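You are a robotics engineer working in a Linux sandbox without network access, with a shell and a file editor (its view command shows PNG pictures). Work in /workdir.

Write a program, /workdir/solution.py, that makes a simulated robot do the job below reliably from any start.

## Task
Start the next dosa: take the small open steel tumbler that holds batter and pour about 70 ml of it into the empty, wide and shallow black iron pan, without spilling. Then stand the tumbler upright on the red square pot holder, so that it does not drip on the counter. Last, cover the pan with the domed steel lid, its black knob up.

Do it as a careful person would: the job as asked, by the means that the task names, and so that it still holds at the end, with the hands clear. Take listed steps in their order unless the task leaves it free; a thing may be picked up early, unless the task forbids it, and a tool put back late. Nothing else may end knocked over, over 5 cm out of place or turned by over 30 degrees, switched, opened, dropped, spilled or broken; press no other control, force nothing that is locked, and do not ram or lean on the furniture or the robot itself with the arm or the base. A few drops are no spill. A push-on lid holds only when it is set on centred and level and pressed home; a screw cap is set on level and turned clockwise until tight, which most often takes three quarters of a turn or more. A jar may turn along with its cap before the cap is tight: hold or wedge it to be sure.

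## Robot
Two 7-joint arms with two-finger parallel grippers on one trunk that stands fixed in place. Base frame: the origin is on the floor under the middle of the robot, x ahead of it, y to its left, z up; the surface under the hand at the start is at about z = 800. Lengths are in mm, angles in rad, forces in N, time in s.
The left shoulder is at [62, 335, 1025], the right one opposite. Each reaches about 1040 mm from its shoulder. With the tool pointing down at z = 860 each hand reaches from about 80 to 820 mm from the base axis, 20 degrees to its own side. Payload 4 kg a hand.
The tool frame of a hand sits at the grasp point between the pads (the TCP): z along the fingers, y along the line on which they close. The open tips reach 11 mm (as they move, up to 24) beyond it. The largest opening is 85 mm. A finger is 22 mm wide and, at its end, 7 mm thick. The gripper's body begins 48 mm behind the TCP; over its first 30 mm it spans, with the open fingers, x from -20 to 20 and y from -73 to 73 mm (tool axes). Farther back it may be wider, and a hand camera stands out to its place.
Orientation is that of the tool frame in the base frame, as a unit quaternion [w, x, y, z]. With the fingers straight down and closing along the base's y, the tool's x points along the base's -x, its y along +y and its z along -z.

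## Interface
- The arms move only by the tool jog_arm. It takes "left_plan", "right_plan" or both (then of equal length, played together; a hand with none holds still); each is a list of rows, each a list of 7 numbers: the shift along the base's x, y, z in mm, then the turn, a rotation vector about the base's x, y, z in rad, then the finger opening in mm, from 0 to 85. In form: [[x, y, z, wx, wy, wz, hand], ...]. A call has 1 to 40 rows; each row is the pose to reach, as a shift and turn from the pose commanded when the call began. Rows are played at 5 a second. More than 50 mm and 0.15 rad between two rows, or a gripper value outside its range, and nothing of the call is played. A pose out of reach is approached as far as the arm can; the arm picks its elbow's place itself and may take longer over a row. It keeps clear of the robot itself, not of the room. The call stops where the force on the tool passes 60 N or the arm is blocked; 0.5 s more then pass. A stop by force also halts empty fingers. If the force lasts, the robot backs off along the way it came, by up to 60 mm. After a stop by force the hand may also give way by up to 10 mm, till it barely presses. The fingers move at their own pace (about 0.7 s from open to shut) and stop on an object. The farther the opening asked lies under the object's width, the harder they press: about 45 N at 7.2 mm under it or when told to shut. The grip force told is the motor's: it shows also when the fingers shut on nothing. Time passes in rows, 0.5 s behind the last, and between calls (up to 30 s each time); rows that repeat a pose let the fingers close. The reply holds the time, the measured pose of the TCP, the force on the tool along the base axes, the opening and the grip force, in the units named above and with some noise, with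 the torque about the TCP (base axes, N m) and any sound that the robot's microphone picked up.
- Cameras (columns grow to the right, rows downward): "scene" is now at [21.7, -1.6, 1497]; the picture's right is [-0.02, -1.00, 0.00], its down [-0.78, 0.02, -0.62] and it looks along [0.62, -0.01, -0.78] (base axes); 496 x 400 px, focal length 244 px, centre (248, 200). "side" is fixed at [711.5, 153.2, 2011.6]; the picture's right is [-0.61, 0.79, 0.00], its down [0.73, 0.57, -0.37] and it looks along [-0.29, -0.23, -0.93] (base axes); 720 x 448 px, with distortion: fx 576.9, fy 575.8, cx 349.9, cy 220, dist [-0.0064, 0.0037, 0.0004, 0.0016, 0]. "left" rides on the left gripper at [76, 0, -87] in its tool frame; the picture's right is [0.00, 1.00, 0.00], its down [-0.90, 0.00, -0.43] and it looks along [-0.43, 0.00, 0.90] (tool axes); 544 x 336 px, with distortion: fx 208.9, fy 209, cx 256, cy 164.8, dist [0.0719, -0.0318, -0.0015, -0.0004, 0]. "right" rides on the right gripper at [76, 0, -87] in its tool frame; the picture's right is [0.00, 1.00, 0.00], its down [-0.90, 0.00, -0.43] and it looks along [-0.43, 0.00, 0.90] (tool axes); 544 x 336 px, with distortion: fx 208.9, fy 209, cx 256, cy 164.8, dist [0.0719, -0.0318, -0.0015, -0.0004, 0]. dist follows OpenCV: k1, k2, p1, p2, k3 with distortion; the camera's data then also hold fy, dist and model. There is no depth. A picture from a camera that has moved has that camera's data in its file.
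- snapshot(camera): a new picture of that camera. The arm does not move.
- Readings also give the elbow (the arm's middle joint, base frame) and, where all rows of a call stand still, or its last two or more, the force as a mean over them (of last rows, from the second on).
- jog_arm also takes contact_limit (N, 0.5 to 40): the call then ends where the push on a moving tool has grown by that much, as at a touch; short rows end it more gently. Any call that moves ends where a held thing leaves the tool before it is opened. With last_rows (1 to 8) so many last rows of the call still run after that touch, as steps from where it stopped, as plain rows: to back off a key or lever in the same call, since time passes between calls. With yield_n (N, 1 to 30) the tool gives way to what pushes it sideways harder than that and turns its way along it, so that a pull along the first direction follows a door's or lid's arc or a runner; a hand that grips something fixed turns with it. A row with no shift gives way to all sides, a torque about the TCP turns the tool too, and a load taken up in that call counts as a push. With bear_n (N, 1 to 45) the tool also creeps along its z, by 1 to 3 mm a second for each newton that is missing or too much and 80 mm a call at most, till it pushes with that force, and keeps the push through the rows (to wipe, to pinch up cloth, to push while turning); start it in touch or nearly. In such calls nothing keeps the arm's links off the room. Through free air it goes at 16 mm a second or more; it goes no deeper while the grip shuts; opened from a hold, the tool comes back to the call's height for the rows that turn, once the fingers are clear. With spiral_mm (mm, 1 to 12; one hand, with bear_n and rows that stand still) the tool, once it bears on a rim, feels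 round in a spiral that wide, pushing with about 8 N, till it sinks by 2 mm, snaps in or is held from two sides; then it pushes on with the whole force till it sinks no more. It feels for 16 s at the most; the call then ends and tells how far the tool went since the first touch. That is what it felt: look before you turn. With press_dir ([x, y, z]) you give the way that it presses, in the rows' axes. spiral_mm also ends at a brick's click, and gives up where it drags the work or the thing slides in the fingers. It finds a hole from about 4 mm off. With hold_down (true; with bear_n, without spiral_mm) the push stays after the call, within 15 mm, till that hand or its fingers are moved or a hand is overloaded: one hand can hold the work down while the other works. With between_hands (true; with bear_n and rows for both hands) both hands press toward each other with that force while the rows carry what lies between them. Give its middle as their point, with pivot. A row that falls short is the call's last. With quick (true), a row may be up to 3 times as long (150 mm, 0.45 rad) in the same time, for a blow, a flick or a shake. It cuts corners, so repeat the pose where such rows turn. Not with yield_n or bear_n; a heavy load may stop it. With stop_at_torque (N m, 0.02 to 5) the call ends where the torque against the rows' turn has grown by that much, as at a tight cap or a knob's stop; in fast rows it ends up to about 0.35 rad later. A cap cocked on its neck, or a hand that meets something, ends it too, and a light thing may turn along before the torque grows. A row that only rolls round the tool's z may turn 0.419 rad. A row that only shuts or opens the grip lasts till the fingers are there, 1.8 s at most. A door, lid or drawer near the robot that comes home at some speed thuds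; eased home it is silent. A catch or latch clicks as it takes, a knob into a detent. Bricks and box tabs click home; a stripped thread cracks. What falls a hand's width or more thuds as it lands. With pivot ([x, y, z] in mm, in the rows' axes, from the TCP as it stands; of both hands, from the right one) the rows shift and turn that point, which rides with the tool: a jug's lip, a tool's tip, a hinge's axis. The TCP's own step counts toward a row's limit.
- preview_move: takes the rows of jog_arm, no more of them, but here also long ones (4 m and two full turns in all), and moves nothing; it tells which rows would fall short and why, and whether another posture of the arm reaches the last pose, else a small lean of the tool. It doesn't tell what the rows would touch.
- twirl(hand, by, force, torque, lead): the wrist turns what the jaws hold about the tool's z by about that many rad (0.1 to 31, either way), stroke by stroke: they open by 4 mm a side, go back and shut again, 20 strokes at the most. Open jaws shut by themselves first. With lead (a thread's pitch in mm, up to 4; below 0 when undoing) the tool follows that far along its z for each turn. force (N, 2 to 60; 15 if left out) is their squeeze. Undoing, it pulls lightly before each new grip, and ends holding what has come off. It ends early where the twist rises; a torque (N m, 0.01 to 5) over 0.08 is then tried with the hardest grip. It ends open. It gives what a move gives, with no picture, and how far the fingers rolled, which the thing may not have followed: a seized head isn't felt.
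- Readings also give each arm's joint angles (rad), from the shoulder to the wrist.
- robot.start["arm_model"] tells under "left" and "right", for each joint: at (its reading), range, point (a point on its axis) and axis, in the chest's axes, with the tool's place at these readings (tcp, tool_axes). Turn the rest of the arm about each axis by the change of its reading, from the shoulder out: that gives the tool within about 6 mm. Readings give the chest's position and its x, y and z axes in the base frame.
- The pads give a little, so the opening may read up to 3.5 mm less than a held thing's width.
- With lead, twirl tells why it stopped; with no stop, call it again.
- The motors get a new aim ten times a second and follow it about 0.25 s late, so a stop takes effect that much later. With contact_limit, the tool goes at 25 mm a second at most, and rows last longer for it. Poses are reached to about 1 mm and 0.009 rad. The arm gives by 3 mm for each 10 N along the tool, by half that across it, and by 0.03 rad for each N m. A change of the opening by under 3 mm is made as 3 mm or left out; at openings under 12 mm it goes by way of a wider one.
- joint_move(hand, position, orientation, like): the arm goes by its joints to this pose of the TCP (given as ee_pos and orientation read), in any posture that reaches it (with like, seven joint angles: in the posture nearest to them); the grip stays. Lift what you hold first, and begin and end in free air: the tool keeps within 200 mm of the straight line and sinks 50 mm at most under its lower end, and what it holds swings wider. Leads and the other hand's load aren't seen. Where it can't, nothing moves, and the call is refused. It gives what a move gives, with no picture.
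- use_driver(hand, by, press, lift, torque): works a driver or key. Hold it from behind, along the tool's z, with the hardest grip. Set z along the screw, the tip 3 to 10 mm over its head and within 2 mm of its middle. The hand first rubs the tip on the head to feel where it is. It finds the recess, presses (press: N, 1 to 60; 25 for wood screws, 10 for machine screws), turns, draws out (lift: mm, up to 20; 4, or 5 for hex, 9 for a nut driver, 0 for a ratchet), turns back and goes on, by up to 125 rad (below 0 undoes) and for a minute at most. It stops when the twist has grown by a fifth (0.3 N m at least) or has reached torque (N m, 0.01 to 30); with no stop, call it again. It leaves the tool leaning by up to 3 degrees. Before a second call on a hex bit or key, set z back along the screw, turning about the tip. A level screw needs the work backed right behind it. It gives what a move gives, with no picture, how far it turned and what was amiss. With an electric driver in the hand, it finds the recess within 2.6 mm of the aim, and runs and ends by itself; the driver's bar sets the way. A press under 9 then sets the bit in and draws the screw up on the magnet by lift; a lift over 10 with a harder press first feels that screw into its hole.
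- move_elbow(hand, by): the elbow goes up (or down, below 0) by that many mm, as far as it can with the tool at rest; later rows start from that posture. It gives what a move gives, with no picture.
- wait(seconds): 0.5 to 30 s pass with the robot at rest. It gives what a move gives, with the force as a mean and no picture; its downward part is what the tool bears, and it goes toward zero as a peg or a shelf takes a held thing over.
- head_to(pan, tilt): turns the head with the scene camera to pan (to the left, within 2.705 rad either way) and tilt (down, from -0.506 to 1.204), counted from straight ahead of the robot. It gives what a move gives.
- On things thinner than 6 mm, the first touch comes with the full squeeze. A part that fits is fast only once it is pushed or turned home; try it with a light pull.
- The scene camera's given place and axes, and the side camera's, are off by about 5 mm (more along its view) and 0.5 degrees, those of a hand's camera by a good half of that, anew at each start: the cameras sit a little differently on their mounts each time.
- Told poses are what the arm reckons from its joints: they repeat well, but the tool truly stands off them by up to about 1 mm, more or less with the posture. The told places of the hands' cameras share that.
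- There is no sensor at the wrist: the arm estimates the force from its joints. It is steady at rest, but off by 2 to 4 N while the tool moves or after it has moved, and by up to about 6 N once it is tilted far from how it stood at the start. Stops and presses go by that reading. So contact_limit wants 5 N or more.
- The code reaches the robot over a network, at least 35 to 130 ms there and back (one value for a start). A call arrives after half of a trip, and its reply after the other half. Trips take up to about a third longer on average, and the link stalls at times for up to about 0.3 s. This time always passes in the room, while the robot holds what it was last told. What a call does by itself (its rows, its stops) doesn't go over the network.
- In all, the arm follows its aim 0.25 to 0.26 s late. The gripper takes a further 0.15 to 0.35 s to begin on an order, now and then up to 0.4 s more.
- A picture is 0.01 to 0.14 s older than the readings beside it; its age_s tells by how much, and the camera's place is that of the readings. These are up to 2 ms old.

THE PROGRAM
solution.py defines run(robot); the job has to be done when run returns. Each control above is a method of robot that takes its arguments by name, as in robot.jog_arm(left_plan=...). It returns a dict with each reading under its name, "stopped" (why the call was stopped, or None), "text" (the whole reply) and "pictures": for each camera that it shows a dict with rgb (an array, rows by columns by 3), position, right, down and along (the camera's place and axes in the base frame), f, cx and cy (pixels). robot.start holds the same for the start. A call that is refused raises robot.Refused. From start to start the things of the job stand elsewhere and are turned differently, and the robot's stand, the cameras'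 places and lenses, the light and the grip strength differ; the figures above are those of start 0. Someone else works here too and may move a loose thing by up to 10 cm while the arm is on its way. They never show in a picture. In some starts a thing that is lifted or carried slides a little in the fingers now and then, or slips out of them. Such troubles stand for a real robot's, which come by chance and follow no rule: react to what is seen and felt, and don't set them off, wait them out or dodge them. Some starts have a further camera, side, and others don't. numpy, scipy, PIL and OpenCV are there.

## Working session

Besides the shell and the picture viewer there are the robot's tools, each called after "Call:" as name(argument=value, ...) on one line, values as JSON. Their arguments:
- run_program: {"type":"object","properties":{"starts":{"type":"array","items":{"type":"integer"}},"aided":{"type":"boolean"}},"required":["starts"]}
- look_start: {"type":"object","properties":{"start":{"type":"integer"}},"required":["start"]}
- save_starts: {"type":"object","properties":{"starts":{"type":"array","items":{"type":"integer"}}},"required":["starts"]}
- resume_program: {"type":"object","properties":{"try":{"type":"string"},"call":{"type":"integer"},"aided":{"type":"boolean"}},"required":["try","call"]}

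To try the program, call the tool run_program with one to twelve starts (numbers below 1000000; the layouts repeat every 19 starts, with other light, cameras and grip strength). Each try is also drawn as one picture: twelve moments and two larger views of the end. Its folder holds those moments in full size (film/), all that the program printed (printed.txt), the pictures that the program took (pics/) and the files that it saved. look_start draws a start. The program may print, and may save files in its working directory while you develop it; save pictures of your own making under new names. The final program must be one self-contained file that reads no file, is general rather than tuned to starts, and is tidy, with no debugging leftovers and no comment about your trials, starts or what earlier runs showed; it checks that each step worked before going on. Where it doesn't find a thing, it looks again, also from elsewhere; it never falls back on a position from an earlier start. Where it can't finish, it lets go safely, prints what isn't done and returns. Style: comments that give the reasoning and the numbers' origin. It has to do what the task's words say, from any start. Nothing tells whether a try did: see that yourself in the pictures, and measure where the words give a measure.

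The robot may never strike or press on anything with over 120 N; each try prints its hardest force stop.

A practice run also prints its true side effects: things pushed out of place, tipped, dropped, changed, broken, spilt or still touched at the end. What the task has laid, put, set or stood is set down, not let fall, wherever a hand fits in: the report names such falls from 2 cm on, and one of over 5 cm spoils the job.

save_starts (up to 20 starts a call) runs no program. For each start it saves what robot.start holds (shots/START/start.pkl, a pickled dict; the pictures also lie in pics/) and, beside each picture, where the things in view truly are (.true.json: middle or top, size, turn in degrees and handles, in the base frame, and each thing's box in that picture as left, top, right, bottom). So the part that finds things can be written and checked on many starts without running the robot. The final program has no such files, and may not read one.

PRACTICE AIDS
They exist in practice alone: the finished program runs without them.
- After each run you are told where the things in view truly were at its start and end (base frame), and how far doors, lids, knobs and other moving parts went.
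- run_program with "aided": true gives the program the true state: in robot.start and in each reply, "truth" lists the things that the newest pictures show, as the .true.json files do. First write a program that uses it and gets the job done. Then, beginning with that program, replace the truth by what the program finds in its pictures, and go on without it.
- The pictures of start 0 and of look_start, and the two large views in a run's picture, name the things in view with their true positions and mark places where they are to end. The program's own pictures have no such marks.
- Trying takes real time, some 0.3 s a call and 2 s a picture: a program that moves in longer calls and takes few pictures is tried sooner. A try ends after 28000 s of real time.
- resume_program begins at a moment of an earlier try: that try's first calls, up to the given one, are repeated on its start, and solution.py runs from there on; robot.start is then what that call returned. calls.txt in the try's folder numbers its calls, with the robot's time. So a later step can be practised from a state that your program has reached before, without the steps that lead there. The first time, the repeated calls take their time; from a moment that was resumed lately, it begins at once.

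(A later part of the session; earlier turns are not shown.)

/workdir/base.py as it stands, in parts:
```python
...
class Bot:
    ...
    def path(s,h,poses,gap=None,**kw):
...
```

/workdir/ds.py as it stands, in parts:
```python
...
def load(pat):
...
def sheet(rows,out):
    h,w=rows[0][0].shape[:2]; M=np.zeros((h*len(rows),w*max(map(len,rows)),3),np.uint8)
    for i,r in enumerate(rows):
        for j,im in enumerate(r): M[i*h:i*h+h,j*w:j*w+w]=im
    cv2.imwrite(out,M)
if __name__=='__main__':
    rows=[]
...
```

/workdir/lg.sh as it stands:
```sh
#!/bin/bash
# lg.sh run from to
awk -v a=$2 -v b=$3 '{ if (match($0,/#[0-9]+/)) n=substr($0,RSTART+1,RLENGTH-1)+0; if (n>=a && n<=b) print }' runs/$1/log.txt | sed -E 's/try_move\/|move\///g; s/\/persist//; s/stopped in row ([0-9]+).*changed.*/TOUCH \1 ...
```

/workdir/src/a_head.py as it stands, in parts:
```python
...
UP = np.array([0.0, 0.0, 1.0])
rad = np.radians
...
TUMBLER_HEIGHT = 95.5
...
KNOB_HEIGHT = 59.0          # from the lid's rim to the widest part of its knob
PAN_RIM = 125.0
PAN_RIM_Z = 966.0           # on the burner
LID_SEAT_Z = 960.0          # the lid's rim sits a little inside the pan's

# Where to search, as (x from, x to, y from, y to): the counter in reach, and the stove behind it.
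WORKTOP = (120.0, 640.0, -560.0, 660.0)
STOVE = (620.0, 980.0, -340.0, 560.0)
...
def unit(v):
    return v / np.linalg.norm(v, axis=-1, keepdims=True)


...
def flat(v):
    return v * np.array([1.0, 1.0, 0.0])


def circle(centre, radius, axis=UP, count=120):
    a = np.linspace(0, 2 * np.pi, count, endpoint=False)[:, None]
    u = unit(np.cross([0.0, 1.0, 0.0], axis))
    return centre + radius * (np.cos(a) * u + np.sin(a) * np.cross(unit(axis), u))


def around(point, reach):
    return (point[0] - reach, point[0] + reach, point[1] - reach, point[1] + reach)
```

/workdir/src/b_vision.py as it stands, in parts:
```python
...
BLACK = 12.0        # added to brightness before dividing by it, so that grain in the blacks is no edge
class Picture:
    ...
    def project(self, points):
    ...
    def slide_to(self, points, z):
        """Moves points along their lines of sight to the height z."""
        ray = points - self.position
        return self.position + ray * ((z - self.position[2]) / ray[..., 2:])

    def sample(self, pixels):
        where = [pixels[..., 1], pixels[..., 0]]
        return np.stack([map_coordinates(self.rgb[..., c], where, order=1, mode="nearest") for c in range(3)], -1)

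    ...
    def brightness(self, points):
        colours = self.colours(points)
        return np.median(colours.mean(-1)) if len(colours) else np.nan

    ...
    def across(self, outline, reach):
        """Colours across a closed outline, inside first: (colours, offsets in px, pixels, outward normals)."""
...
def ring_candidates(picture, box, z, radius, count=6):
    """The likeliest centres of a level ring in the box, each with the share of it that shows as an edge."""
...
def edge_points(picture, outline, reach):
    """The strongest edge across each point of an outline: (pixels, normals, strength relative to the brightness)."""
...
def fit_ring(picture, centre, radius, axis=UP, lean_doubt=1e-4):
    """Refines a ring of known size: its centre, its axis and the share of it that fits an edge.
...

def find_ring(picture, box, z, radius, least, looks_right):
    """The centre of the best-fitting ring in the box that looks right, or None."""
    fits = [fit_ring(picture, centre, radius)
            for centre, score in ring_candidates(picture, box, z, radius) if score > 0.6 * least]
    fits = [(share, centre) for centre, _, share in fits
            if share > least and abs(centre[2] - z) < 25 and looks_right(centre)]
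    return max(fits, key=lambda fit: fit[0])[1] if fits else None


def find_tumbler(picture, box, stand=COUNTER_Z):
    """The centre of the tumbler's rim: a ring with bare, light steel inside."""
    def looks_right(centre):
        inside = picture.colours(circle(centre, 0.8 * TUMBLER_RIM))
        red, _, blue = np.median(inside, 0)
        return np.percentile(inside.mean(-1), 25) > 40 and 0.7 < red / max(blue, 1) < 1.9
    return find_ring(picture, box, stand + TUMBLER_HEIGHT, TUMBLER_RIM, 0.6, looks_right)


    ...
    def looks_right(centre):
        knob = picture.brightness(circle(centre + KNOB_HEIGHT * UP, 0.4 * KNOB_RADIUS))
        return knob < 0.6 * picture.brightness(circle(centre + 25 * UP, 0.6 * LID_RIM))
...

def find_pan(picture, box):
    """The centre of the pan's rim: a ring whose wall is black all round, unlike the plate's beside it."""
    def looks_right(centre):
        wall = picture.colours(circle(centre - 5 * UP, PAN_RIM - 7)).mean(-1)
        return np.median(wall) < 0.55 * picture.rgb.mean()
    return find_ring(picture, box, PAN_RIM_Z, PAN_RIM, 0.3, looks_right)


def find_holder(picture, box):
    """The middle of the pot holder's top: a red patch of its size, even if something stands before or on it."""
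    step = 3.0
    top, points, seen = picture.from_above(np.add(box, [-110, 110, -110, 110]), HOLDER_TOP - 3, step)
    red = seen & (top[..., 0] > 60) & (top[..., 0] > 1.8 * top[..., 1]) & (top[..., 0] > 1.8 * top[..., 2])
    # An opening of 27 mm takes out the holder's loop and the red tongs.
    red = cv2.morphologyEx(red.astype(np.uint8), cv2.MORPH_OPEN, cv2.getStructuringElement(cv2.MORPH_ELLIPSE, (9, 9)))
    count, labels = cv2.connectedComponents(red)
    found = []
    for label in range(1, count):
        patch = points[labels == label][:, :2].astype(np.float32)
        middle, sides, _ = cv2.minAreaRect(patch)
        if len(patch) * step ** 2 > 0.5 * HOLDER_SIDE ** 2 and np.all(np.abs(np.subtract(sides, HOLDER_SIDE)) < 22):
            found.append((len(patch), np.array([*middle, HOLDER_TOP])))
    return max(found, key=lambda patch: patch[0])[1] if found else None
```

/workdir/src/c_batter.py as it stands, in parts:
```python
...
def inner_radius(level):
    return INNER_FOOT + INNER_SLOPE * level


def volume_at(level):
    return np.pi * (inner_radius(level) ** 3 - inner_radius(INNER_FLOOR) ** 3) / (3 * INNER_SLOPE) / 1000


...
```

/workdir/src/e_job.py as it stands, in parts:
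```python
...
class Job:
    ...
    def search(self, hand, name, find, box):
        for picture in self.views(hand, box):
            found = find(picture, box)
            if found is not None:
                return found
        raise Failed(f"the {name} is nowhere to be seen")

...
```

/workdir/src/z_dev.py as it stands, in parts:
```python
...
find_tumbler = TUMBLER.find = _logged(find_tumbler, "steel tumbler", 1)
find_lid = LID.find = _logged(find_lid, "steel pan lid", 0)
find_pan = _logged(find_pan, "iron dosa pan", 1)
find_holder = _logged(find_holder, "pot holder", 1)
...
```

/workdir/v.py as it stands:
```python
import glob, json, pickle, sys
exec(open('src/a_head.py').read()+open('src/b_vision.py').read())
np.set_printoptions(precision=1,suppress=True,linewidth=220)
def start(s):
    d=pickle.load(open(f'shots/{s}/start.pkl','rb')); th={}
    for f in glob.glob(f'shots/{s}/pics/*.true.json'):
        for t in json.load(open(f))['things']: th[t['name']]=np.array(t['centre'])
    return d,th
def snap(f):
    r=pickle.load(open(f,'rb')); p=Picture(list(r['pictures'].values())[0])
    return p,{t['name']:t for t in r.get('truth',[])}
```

View /workdir/viz/a.png

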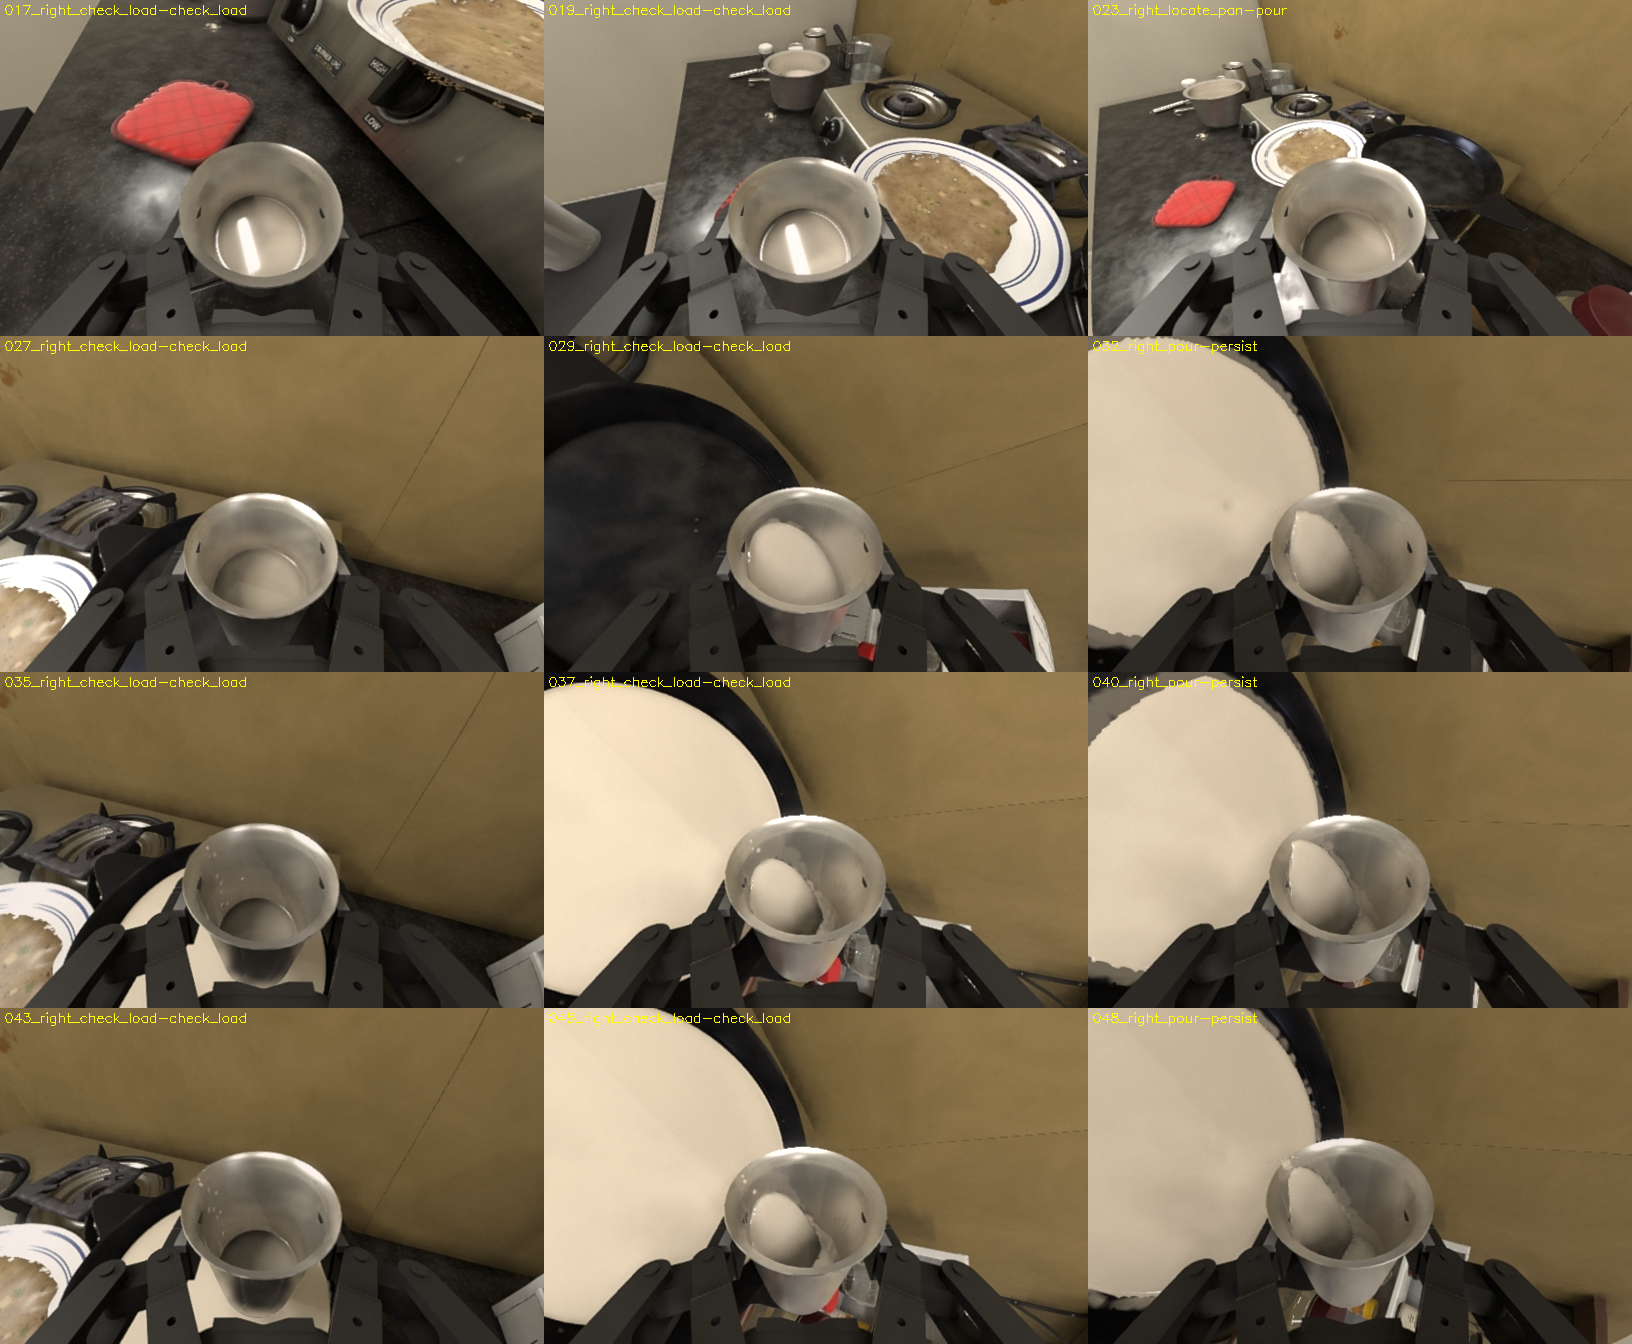

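```bash
cd /workdir && cat > fe.py <<'E'
# re-run finders on saved snapshots, print errors against truth
from v import *
import os
what=sys.argv[1]
for d in sorted(sum([glob.glob(a) for a in sys.argv[2:]],[])):
    out=[]
    for f in sorted(glob.glob(d+'/snap*')):
        b=os.path.basename(f); n=b[5:8]; cam=b.split('_')[2][0]
        if what=='pan': ok='locate_pan' in b or 'near_pan' in b
        elif what=='tumbler': ok=('right_close_in' in b or 'right_take' in b or 'right_stand_tumbler-p' in b or 'take-pour' in b or 'take-stand' in b or 'last_look' in b)
        elif what=='lid': ok=('left_close_in' in b or 'left_take' in b or 'left_cover_pan' in b or 'take-cover' in b or 'last_look' in b)
        elif what=='holder': ok=('scene_stand_tumbler' in b or 'right_stand_tumbler-p' in b or 'last_look' in b)
        if not ok: continue
        p,th=snap(f); t=th.get(dict(pan='iron dosa pan',tumbler='steel tumbler',lid='steel pan lid',holder='pot holder')[what])
        if not t: out.append(n+cam+':notruth'); continue
        c=np.array(t['centre'],float)
        if what=='pan': c[2]=PAN_RIM_Z; r=find_pan(p,STOVE if cam=='s' else around(c+[30,-20,0],130))
        if what=='tumbler': st=800 if c[2]<853 else 811; c[2]=st+95.5; r=find_tumbler(p,WORKTOP if cam=='s' else around(c+[30,-20,0],130),st)
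        if what=='lid': st=800 if c[2]<900 else 961; c[2]=st+2; r=find_lid(p,(WORKTOP if st==800 else STOVE) if cam=='s' else around(c+[30,-20,0],130),st)
        if what=='holder': r=find_holder(p,WORKTOP if cam=='s' else around(c,60))
        out.append(n+cam+':'+('NONE' if r is None else '%.0f,%.0f,%.0f'%tuple(r-c)))
    print(os.path.basename(d),' '.join(out))
E
for w in tumbler lid pan holder; do echo $w; python3 fe.py $w 'runs/008_*'; done
```

```text
tumbler
008_start3 006s:-15,2,7 009r:1,-0,-3 011r:2,1,-4 013r:2,1,-4 015r:2,-0,-4 084r:1,-1,-3 115s:-19,-3,11
008_start4 006s:-5,8,17 009r:-2,1,2 011r:-3,-2,5 013r:-3,-2,5 015r:NONE 060r:-3,-0,4 091s:-3,-0,19
008_start5 005s:-16,2,7 008r:-2,2,-1 010r:-2,2,-2 012r:-2,2,-2 014r:-2,2,-2 061s:-15,-0,3 064r:-3,2,-2 066r:-2,3,-2 068r:-2,3,-3 070r:-1,3,-3 091r:-3,3,-1
008_start6 006s:-7,7,15 009r:1,-4,0 011r:1,-3,-0 013r:1,-4,0 015r:1,-3,0 060r:1,-1,-4 091s:-8,1,16
008_start7 006s:2,-1,20 009r:0,-1,3 011r:0,0,2 013r:1,-1,3 015r:1,-0,2 060r:-2,-1,4 091s:NONE
008_start8 005s:-2,-3,2 008r:1,0,4 010r:1,1,3 012r:1,0,3 014r:1,1,3 059r:0,-1,6
lid
008_start3 088s:-7,3,1 091l:1,-1,-2 093l:1,-2,-4 095l:1,-2,-5 111l:3,-1,-2 115s:-17,6,4
008_start4 064s:2,10,5 067l:2,-2,-1 069l:1,-2,-2 071l:2,-2,-2 087l:-6,6,-1 091s:13,7,1
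008_start5 096s:-9,5,0 099l:4,-1,3 101l:4,-1,2 103l:4,-1,1
008_start6 064s:-1,8,10 067l:1,-3,1 069l:2,-3,-0 071l:2,-3,-1 087l:2,-0,-2 091s:-1,9,10
008_start7 064s:4,4,11 067l:-0,1,3 069l:0,1,2 071l:0,1,2 087l:-0,1,4 091s:-8,0,19
008_start8 063s:-2,-2,4 066l:6,3,0 068l:5,2,-1 070l:5,2,-1
pan
008_start3 021s:NONE 023r:5,1,-8 101l:7,-4,-9
008_start4 021s:-20,12,16 023r:-1,0,3 077l:9,-6,-9
008_start5 020s:7,5,-15 022r:2,5,-5 109l:9,3,-6
008_start6 021s:2,8,5 023r:-1,-3,-3 077l:10,-4,-5
008_start7 021s:7,-3,7 023r:2,-0,-2 077l:-4,4,-0
008_start8 020s:4,-5,-5 022r:4,2,-0 076l:NONE 080l:NONE 084l:NONE 088l:NONE 092l:7,1,-4
holder
008_start3 055s:-19,-8,6 058s:-19,-7,6 071s:-19,-7,6 074s:-19,-7,6 084r:-7,-12,6 115s:-19,-8,6
008_start4 047s:-2,18,6 050s:-2,18,6 060r:-15,3,6 091s:-1,18,6
008_start5 046s:-25,-0,6 049s:-24,0,6 076s:-23,0,6 079s:-23,0,6 091r:-13,-1,6
008_start6 047s:-0,-3,6 050s:-0,-4,6 060r:1,-20,6 091s:-0,-4,6
008_start7 047s:3,5,6 050s:2,4,6 060r:-12,-0,6 091s:3,4,6
008_start8 046s:6,-0,6 049s:7,1,6 059r:6,8,6
```

```bash
cd /workdir && ./lg.sh 008_start5 104 113 | grep -v EVENT; python3 - <<'E'
from v import *
rows=[]
for s,ns in ((5,(105,107,109)),(8,(72,74,76)),(4,(73,75,77))):
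  r=[]
  for n in ns:
    f=glob.glob(f'runs/008_start{s}/snap_{n:03d}*')[0]; p,th=snap(f); l=pickle.load(open(f,'rb'))['last']
    w,x,y,z=l['left_orientation']; R=Rotation.from_quat([x,y,z,w]).as_matrix()
    print(s,n,'pitch %.1f roll %.1f'%(np.degrees(np.arcsin(-R[2,2])),np.degrees(np.arcsin(R[2,1]))),th['steel pan lid']['tilt'],th['steel pan lid']['foot_top_z'],l['left_ee_pos'])
    r.append(p.rgb[:,:,::-1].astype(np.uint8))
  rows.append(np.hstack(r))
cv2.imwrite('viz/a.png',np.vstack(rows))
E
```

```text
#104 t240 l grip/take/cover_pan [345 -65 864]  gap 33.6  
#105 true in hand [-22.4   0.5  23.7] tilt 0
held [-51.7  12.2  36.2] [6.5 9.7] share 0.52 rim z 801.4
#106 t244 l carry/rise [ 355  -73 1066]  gap 33.6  
#107 true in hand [-26.9   0.6  25.8] tilt 12
held [-53.5   1.   39.5] [7.7 1.3] share 0.60 rim z 1001.2
#108 t250 l carry/look_at [ 579   92 1103]  gap 33.6  
#109 true in hand [-27.2  -0.1  27.1] tilt 7
find iron dosa pan [ 4.7  4.9 -6.2]
#110 t254 l carry/cover_pan [ 842  -32 1089]  gap 33.6  
#111 t255 l carry/set_down [ 842  -33 1072]  gap 33.6  
#112 true in hand [-27.    0.5  26.4] tilt 7
held [-60.1   3.9  34.3] [15.3  3.2] share 0.43 rim z 1006.1
#113 t257 l carry/set_down [ 853  -34 1050]  gap 33.6  REACH j4
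Trying again, since the left hand was stopped on its way.
5 105 pitch 39.9 roll -0.4 0 [800.0, 864.0] [344.6, -65.2, 864.4]
5 107 pitch 45.5 roll 9.9 12 [964.0, 1093.0] [354.8, -73.2, 1065.6]
5 109 pitch 48.0 roll 1.5 7 [1014.0, 1117.0] [579.3, 91.9, 1103.3]
8 72 pitch 39.8 roll -0.3 0 [800.0, 864.0] [361.6, -355.6, 864.0]
8 74 pitch 41.4 roll 8.1 9 [979.0, 1090.0] [370.7, -355.2, 1066.2]
8 76 pitch 48.8 roll 0.6 9 [1010.0, 1124.0] [594.4, 11.2, 1099.1]
4 73 pitch 40.0 roll -0.2 0 [800.0, 864.0] [347.7, -286.1, 864.2]
4 75 pitch 40.0 roll 0.7 1 [1005.0, 1074.0] [348.1, -285.6, 1071.4]
4 77 pitch 39.6 roll -0.3 0 [1037.0, 1103.0] [521.1, 70.9, 1101.6]
```

View /workdir/viz/a.png

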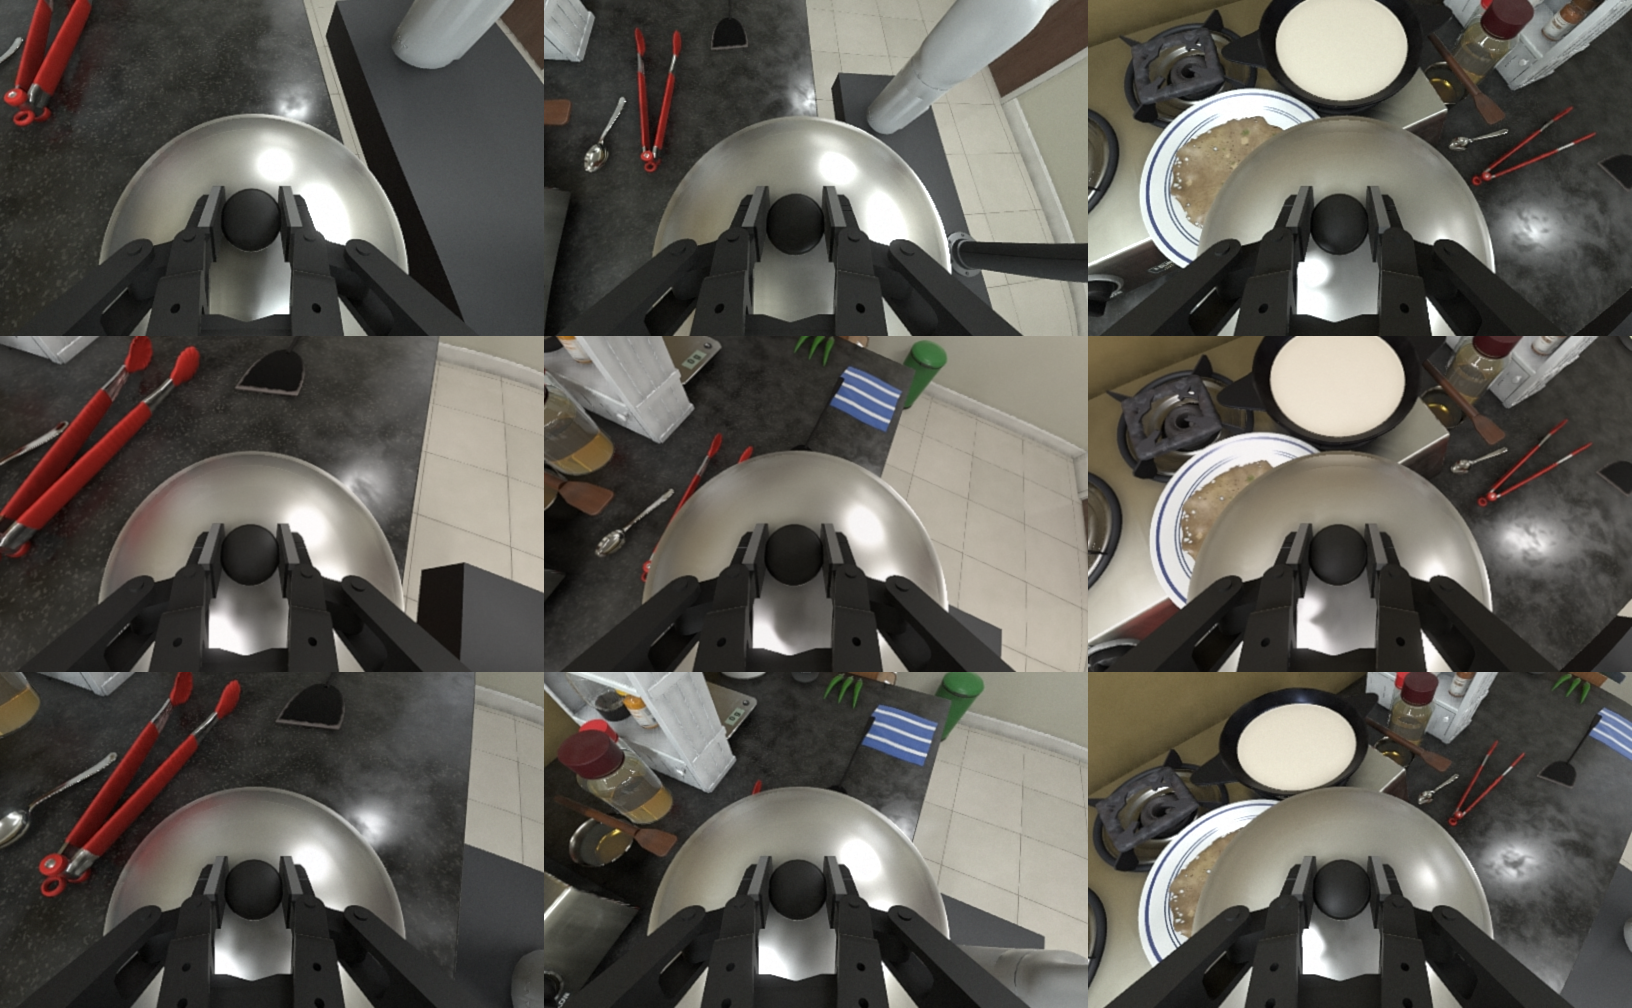

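```bash
cd /workdir && cat > t12.py <<'E'
from v import *
import os
def cam_bias(d,h):
    # camera translation error in camera axes, from the last close look at the thing
    fs=[f for f in sorted(glob.glob(d+'/snap*_'+h+'_*')) if 'close_in' in f or '_take' in f][:3]
    p,th=snap(fs[2])
    if h=='left': c=np.array([*th['steel pan lid']['centre'][:2],802.]); r=find_lid(p,around(c,30))
    else: c=np.array([*th['steel tumbler']['centre'][:2],895.5]); r=find_tumbler(p,around(c,30))
    return p.axes@(r-c)
def fitRz(p,c,R,z):
    q=np.array([c[0],c[1],R])
    for reach in (5,3,2,1.5):
        e,n,s=edge_points(p,circle(np.array([q[0],q[1],z]),q[2]),reach); w=np.clip(s/0.04,0,1)
        m=lambda q:np.sum((p.project(circle(np.array([q[0],q[1],z]),q[2]))-e)*n,1)
        q=least_squares(lambda q:w*m(q),q,loss='cauchy',f_scale=.35).x
    d=unit(flat(c-p.position)); er=np.array([q[0]-c[0],q[1]-c[1],0])
    return 'z%d along %.1f side %.1f R %.1f sh %.2f'%(z,er@d,np.cross(d,er)[2],q[2],np.mean((abs(m(q))<.7)&(s>.02)))
for d in sorted(glob.glob('runs/00[78]_*')):
  for h in ('left','right'):
    b=cam_bias(d,h)
    for f in [f for f in sorted(glob.glob(d+'/snap*_'+h+'_*')) if 'locate_pan' in f or 'near_pan' in f][:1]:
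        p,th=snap(f); p.position=p.position-b@p.axes; c=np.array(th['iron dosa pan']['centre'],float)
        print(d[-7:],h[0],b,'| rim',fitRz(p,c,125,963),'| disc '+fitRz(p,c,102,946) if h=='left' else '')
print(th['iron dosa pan'])
E
python3 t12.py
```

```text
_start2 l [0.  3.2 2.1] | rim z963 along 1.9 side 0.9 R 125.1 sh 0.67 | disc z946 along 4.8 side 0.9 R 104.4 sh 0.88
_start2 r [-2.6  1.   2.1] | rim z963 along 3.0 side -0.2 R 125.4 sh 0.72 
_start3 l [-0.1 -0.3  5.1] | rim z963 along 4.1 side -0.2 R 123.4 sh 0.62 | disc z946 along 5.3 side -0.2 R 105.6 sh 1.00
_start3 r [1.9 1.8 4.1] | rim z963 along 1.4 side 0.0 R 124.7 sh 0.66 
_start4 l [-0.4 -1.7  3. ] | rim z963 along 3.1 side -0.1 R 123.1 sh 0.68 | disc z946 along 3.7 side -1.1 R 103.8 sh 1.00
_start4 r [-2.3 -1.3 -5.5] | rim z963 along 3.6 side 0.5 R 125.4 sh 0.78 
_start5 l [-4.  -1.2 -1. ] | rim z963 along 1.2 side 2.6 R 122.7 sh 0.38 | disc z946 along 5.0 side 0.4 R 104.2 sh 0.79
_start5 r [-1.9 -0.   2.2] | rim z963 along 2.5 side 0.8 R 124.6 sh 0.68 
_start6 l [-0.7 -2.5  2.6] | rim z963 along 6.9 side 0.2 R 124.7 sh 0.74 | disc z946 along 7.0 side 0.1 R 105.2 sh 1.00
_start6 r [ 0.4  2.7 -2.6] | rim z963 along 1.1 side -0.6 R 125.1 sh 0.72 
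_start7 l [-0.9  0.2 -1.8] | rim z963 along 1.2 side -2.7 R 123.9 sh 0.53 | disc z946 along 3.1 side -3.2 R 104.2 sh 1.00
_start7 r [ 0.5 -1.  -3.2] | rim z963 along -0.3 side 0.1 R 123.9 sh 0.74 
_start8 l [-5.   0.6  0.7] | rim z963 along -3.4 side 2.7 R 123.4 sh 0.42 | disc z946 along 4.2 side 1.0 R 104.4 sh 0.76
_start8 r [ 1.  -2.3 -2.6] | rim z963 along 3.4 side 1.6 R 124.7 sh 0.72 
{'name': 'iron dosa pan', 'centre': [829.0, -129.0, 954.0], 'size': [351.0, 251.0, 26.0], 'yaw': -101.0, 'tilt': 0, 'foot_top_z': [941.0, 967.0]}
```

```bash
cd /workdir && python3 - <<'E'
p='src/a_head.py'; s=open(p).read()
s=s.replace('''PAN_RIM = 125.0
PAN_RIM_Z = 966.0           # on the burner
LID_SEAT_Z = 960.0          # the lid's rim sits a little inside the pan's
''','''PAN_RIM = 124.5
PAN_RIM_Z = 965.0           # on the burner
DOSA_RADIUS = 103.3         # poured batter covers the pan's flat floor
DOSA_Z = 950.0
LID_SEAT_Z = 961.0          # the lid's rim sits a little inside the pan's
''')
open(p,'w').write(s)
p='src/b_vision.py'; s=open(p).read()
old=s[s.index('def find_ring('):s.index('def find_tumbler(')]
s=s.replace(old,'''def find_ring(picture, box, z, radius, least, looks_right):
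    """The centre of the best-fitting ring in the box that looks right, or None."""
    # A camera may sit 5 mm off its told place. From close by that changes a ring's size too much for one search.
    heights = (z, z - 5, z + 5) if picture.position[2] - z < 6 * radius else (z,)
    fits = [fit_ring(picture, centre, radius) for height in heights
            for centre, score in ring_candidates(picture, box, height, radius) if score > 0.6 * least]
    fits = [(share, centre) for centre, _, share in fits
            if share > least and abs(centre[2] - z) < 35 and looks_right(centre)]
    return max(fits, key=lambda fit: fit[0])[1] if fits else None


''')
old=s[s.index('def find_pan('):s.index('def find_holder(')]
s=s.replace(old,'''def find_pan(picture, box):
    """The centre of the pan's rim: by the pale disc of batter in it, if there is one, else by the rim itself."""
    def wall(centre):
        return picture.brightness(circle(centre - 5 * UP, PAN_RIM - 7))

    rise = (PAN_RIM_Z - DOSA_Z) * UP
    dosa = find_ring(picture, box, DOSA_Z, DOSA_RADIUS, 0.5,
                     lambda centre: wall(centre + rise) < 0.4 * picture.brightness(circle(centre, 0.8 * DOSA_RADIUS)))
    if dosa is not None:
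        return dosa + rise
    # The pan's wall is black all round, unlike that of the plate beside it.
    return find_ring(picture, box, PAN_RIM_Z, PAN_RIM, 0.3, lambda centre: wall(centre) < 0.55 * picture.rgb.mean())


''')
open(p,'w').write(s)
E
for w in tumbler lid pan; do echo $w; python3 fe.py $w 'runs/008_*' runs/007_start2; done; rm -f /tmp/ds_*; python3 ds.py
```

```text
tumbler
007_start2 011r:-3,1,-3 013r:-3,0,-2 015r:-3,-0,-2 017r:-3,0,-2
008_start3 006s:-15,2,7 009r:1,-0,-3 011r:2,1,-4 013r:2,1,-4 015r:2,1,-5 084r:1,-1,-3 115s:-19,-3,11
008_start4 006s:-5,8,17 009r:-2,1,2 011r:-3,-2,5 013r:-3,-2,5 015r:-2,-2,5 060r:-3,-0,4 091s:-3,-0,19
008_start5 005s:-16,2,7 008r:-2,2,-1 010r:-2,2,-2 012r:-2,2,-2 014r:-2,2,-2 061s:-15,-0,3 064r:-3,2,-2 066r:-2,3,-2 068r:-2,3,-3 070r:-1,3,-3 091r:-3,3,-1
008_start6 006s:-7,7,15 009r:1,-4,0 011r:1,-3,-0 013r:1,-4,0 015r:1,-3,0 060r:1,-1,-4 091s:-8,1,16
008_start7 006s:2,-1,20 009r:0,-1,3 011r:0,0,2 013r:1,-1,3 015r:1,-0,2 060r:-2,-1,4 091s:-4,-9,28
008_start8 005s:-2,-3,2 008r:1,0,4 010r:1,1,3 012r:1,0,3 014r:1,1,3 059r:0,-1,6
lid
007_start2 074l:0,3,-2 076l:-1,2,-3 078l:-1,2,-3
008_start3 088s:-7,3,1 091l:1,-1,-2 093l:1,-2,-4 095l:1,-2,-5 111l:3,-1,-2 115s:-18,6,4
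008_start4 064s:2,10,5 067l:2,-2,-1 069l:1,-2,-2 071l:2,-2,-2 087l:3,-1,18 091s:13,7,1
008_start5 096s:-9,5,0 099l:4,-1,3 101l:4,-1,2 103l:4,-1,1
008_start6 064s:-1,8,10 067l:1,-3,1 069l:2,-3,-0 071l:2,-3,-1 087l:2,-0,-2 091s:-1,9,10
008_start7 064s:4,4,11 067l:-0,1,3 069l:0,1,2 071l:0,1,2 087l:-0,1,4 091s:-8,0,19
008_start8 063s:-2,-2,4 066l:6,3,0 068l:5,2,-1 070l:5,2,-1
pan
007_start2 024r:-1,2,-3 026r:-0,4,-3 085l:0,1,-4 087l:-0,1,-4
008_start3 021s:-155,218,13 023r:3,1,-6 101l:1,-1,-3
008_start4 021s:-23,12,19 023r:-2,-0,5 077l:4,-4,-5
008_start5 020s:1,4,-10 022r:1,4,-3 109l:5,3,-0
008_start6 021s:-2,8,9 023r:-2,-4,-1 077l:4,-2,-1
008_start7 021s:4,-2,11 023r:1,-1,-0 077l:-2,-2,-0
008_start8 020s:1,-5,-2 022r:3,2,2 076l:4,5,-2 080l:4,5,-2 084l:4,5,-2 088l:4,5,-2 092l:4,5,-2
```

View /workdir/viz/a.png

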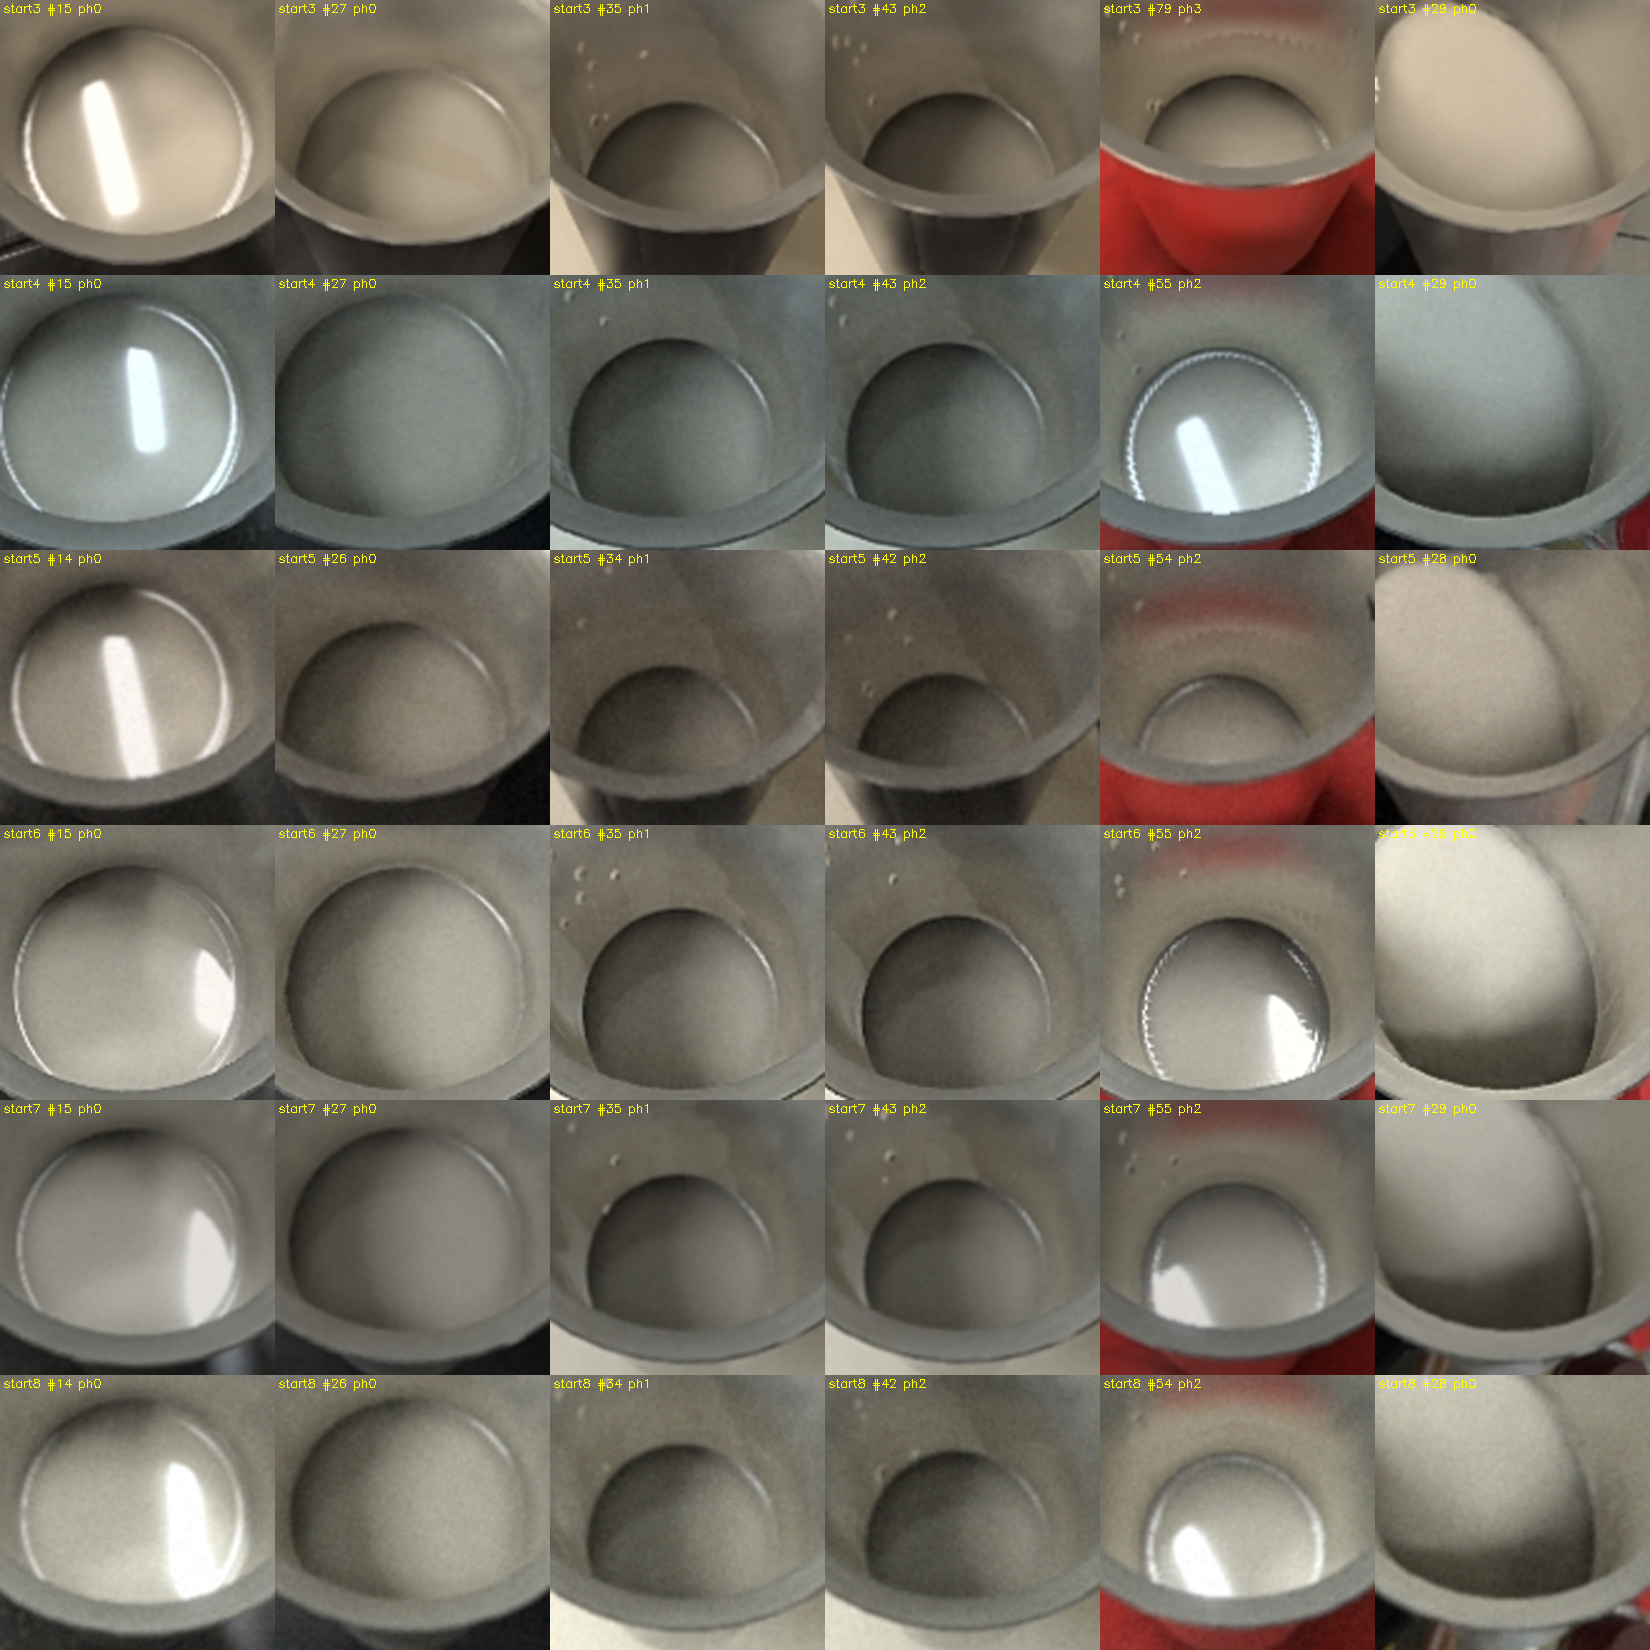

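```bash
cd /workdir && cat > t13.py <<'E'
from ds import *
exec(open('src/c_batter.py').read())
def reader(picture, rim, axis, mode, prior):
    def surface(p):
        centre = rim - axis * (TUMBLER_HEIGHT - p[2]) + [p[0], p[1], 0]
        return circle(centre, inner_radius(p[2]))
    def open_view(edge):
        throat = rim - 8 * axis
        return np.linalg.norm(picture.slide_to(edge, throat[2]) - throat, axis=1) < 31
    def steps(p, reach):
        strip, offsets, pixels, normal = picture.across(surface(p), reach + 4)
        grey = np.log(strip.mean(-1) + BLACK)
        slope = 4*gaussian_filter1d(grey, 2, axis=1, order=1)
        n=len(offsets); idx=np.arange(16,n-16)
        if mode=='strong': resp=np.abs(slope[:,idx])
        else:
            # a step counts only as far as it is sharper than anything just outside it
            if mode=='outer':
                out=np.max([np.abs(slope[:,idx+k]) for k in range(6,13)],0)
                resp=np.abs(slope[:,idx])-0.0*out
                peak=(resp>=np.abs(slope[:,idx-1]))&(resp>=np.abs(slope[:,idx+1]))&(resp>np.maximum(0.02,0.3*resp.max(1,keepdims=True)))
                resp=np.where(peak,0.03+idx*1e-4,0)
            if mode=='rise':
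                out=np.max([-slope[:,idx+k] for k in range(3,13)],0)
                resp=np.where(out<0.4*slope[:,idx],slope[:,idx],0)
        best=idx[np.argmax(resp,1)]; r=np.arange(len(best))
        a,b,c=(np.abs(slope[r,best+k]) for k in (-1,0,1))
        fine=np.clip(0.5*(a-c)/np.minimum(a-2*b+c,-1e-6),-1,1)
        return pixels+normal*(offsets[best]+0.25*fine)[:,None],normal,resp.max(1)>0.02
    grey = cv2.GaussianBlur(np.log(picture.rgb.mean(-1) + 10), (0, 0), 0.7)
    sharp = np.minimum(np.hypot(*np.gradient(grey)), 0.04)
    best = []
    for level in np.arange(4, 80, 0.5):
        edge=surface((0,0,level)); pixels = picture.project(edge[open_view(edge)])
        best.append((map_coordinates(sharp, [pixels[:, 1], pixels[:, 0]], order=1).mean(), level))
    p = np.array([0, 0, max(best)[1]])
    for reach in (3.5, 2.5, 2.5):
        edges, normal, ok = steps(p, reach); vis=open_view(surface(p)); ok&=vis
        m=lambda p: np.sum((picture.project(surface(p)) - edges) * normal, 1)[ok]
        p = least_squares(lambda p: np.append(m(p)/0.3, np.repeat(p[:2]/prior,10)/np.sqrt(10)), p, loss="cauchy", f_scale=1).x
    return p, np.sum(np.abs(m(p))<0.6)/vis.sum()
if __name__=='__main__':
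  D=load('runs/00[78]_*')
  for mode,prior in (('strong',10),('outer',10),('outer',.15),('rise',10),('rise',.15)):
    print(mode,prior); sd=[]
    for k,es in D.items():
        s=k[-6:]
        for ph in range(3):
            v=[]
            for e in es:
                if e['tilt']<5 and e['phase']==ph:
                    p,sh=reader(e['p'],e['rim'],e['axis'],mode,prior); v.append(volume_at(p[2]))
            s+=' | '+' '.join('%.0f'%x for x in v)
            if len(v)>1: sd+=list(np.array(v)-np.median(v))
        print('  ',s)
    print('  rms %.2f max %.1f'%(np.sqrt(np.mean(np.square(sd))),np.max(np.abs(sd))))
E
python3 t13.py
```

```text
strong 10
   start2 | 113 125 113 126 113 127 | 67 | 56 52 43 43
   start3 | 103 105 111 116 | 58 | 53
   start4 | 100 100 100 107 113 | 52 | 45 31 35
   start5 | 86 82 95 99 | 41 | 29 17 17
   start6 | 84 84 84 102 101 | 42 | 32 27 15
   start7 | 83 83 82 90 98 | 34 | 28 14 15
   start8 | 87 87 88 100 99 | 38 | 30 15 16
  rms 7.26 max 17.5
outer 10
   start2 | 111 126 110 126 112 127 | 67 | 56 53 50 49
   start3 | 103 111 113 116 | 59 | 53
   start4 | 100 100 100 114 113 | 52 | 45 38 37
   start5 | 86 83 95 98 | 41 | 29 30 30
   start6 | 100 100 101 100 101 | 43 | 32 35 35
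   start7 | 96 94 82 97 100 | 34 | 28 26 13
   start8 | 87 87 88 88 101 | 38 | 30 19 29
  rms 5.72 max 14.1
outer 0.15
   start2 | 127 126 109 125 114 127 | 67 | 55 53 50 50
   start3 | 115 115 113 114 | 57 | 51
   start4 | 100 101 100 111 113 | 51 | 45 38 46
   start5 | 86 96 95 97 | 38 | 26 28 28
   start6 | 100 100 101 101 101 | 42 | 32 33 35
   start7 | 97 95 82 94 99 | 32 | 26 26 7
   start8 | 89 88 88 89 101 | 38 | 23 29 29
  rms 5.50 max 19.3
rise 10
   start2 | 108 147 106 140 132 136 | 64 | 54 60 61 62
   start3 | 125 127 111 111 | 51 | 49
   start4 | 128 127 114 110 123 | 50 | 43 51 50
   start5 | 118 122 95 92 | 30 | 19 29 30
   start6 | 119 119 106 42 112 | 39 | 28 36 35
   start7 | 130 128 131 100 111 | 30 | 20 29 23
   start8 | 127 125 109 90 111 | 36 | 22 43 34
  rms 14.00 max 69.6
rise 0.15
   start2 | 108 141 106 126 123 129 | 66 | 54 59 59 60
   start3 | 124 125 113 112 | 55 | 50
   start4 | 115 114 113 109 112 | 50 | 43 49 48
   start5 | 98 97 94 95 | 37 | 24 28 28
   start6 | 104 104 105 110 101 | 40 | 29 35 34
   start7 | 102 101 99 101 103 | 31 | 22 30 29
   start8 | 109 102 102 107 109 | 33 | 22 31 32
  rms 5.14 max 18.0
```

```bash
cd /workdir && cat > t14.py <<'E'
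from ds import *
exec(open('src/c_batter.py').read())
def unwrap(e,L):
    p=e['p']; rim,axis=e['rim'],e['axis']
    far=rim-p.position; far=unit(far-axis*(far@axis)); side=np.cross(axis,far)
    a=rad(np.arange(110,-110.1,-1.))[None,:,None]; s=np.arange(L+14,L-14,-0.2)[:,None,None]
    pts=rim-axis*(TUMBLER_HEIGHT-s)+inner_radius(s)*(np.cos(a)*far+np.sin(a)*side)
    im=p.sample(p.project(pts)).mean(-1); im=np.log(im+12); im=np.clip((im-np.median(im))*220+128,0,255).astype(np.uint8)
    im=cv2.cvtColor(im,cv2.COLOR_GRAY2BGR); im[70,::8]=(0,0,255); return im
D=load('runs/00[78]_*'); rows=[]
Ls={'start2':(53.6,31.2,26.6),'start3':(49.9,27.6,24),'start4':(48.5,25,22.3),'start5':(43.1,19.9,14.8),'start6':(44.3,21.1,16.7),'start7':(43,17.5,14.8),'start8':(43.6,19.5,15.1)}
for k,es in D.items():
    up=[e for e in es if e['tilt']<5]
    p0=[e for e in up if e['phase']==0]; p1=[e for e in up if e['phase']==1]; p2=[e for e in up if e['phase']==2]
    r=[]
    for e in [p0[0],p0[2],p0[-2],p0[-1],p1[0],p2[0],p2[-1]]:
        im=unwrap(e,Ls[k[-6:]][e['phase']]); cv2.putText(im,'%s #%d'%(k[-6:],e['n']),(3,12),0,0.4,(0,255,255),1); r.append(im)
    rows.append(r)
sheet(rows,'viz/a.png')
E
python3 t14.py
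```

```text
(no output)
```

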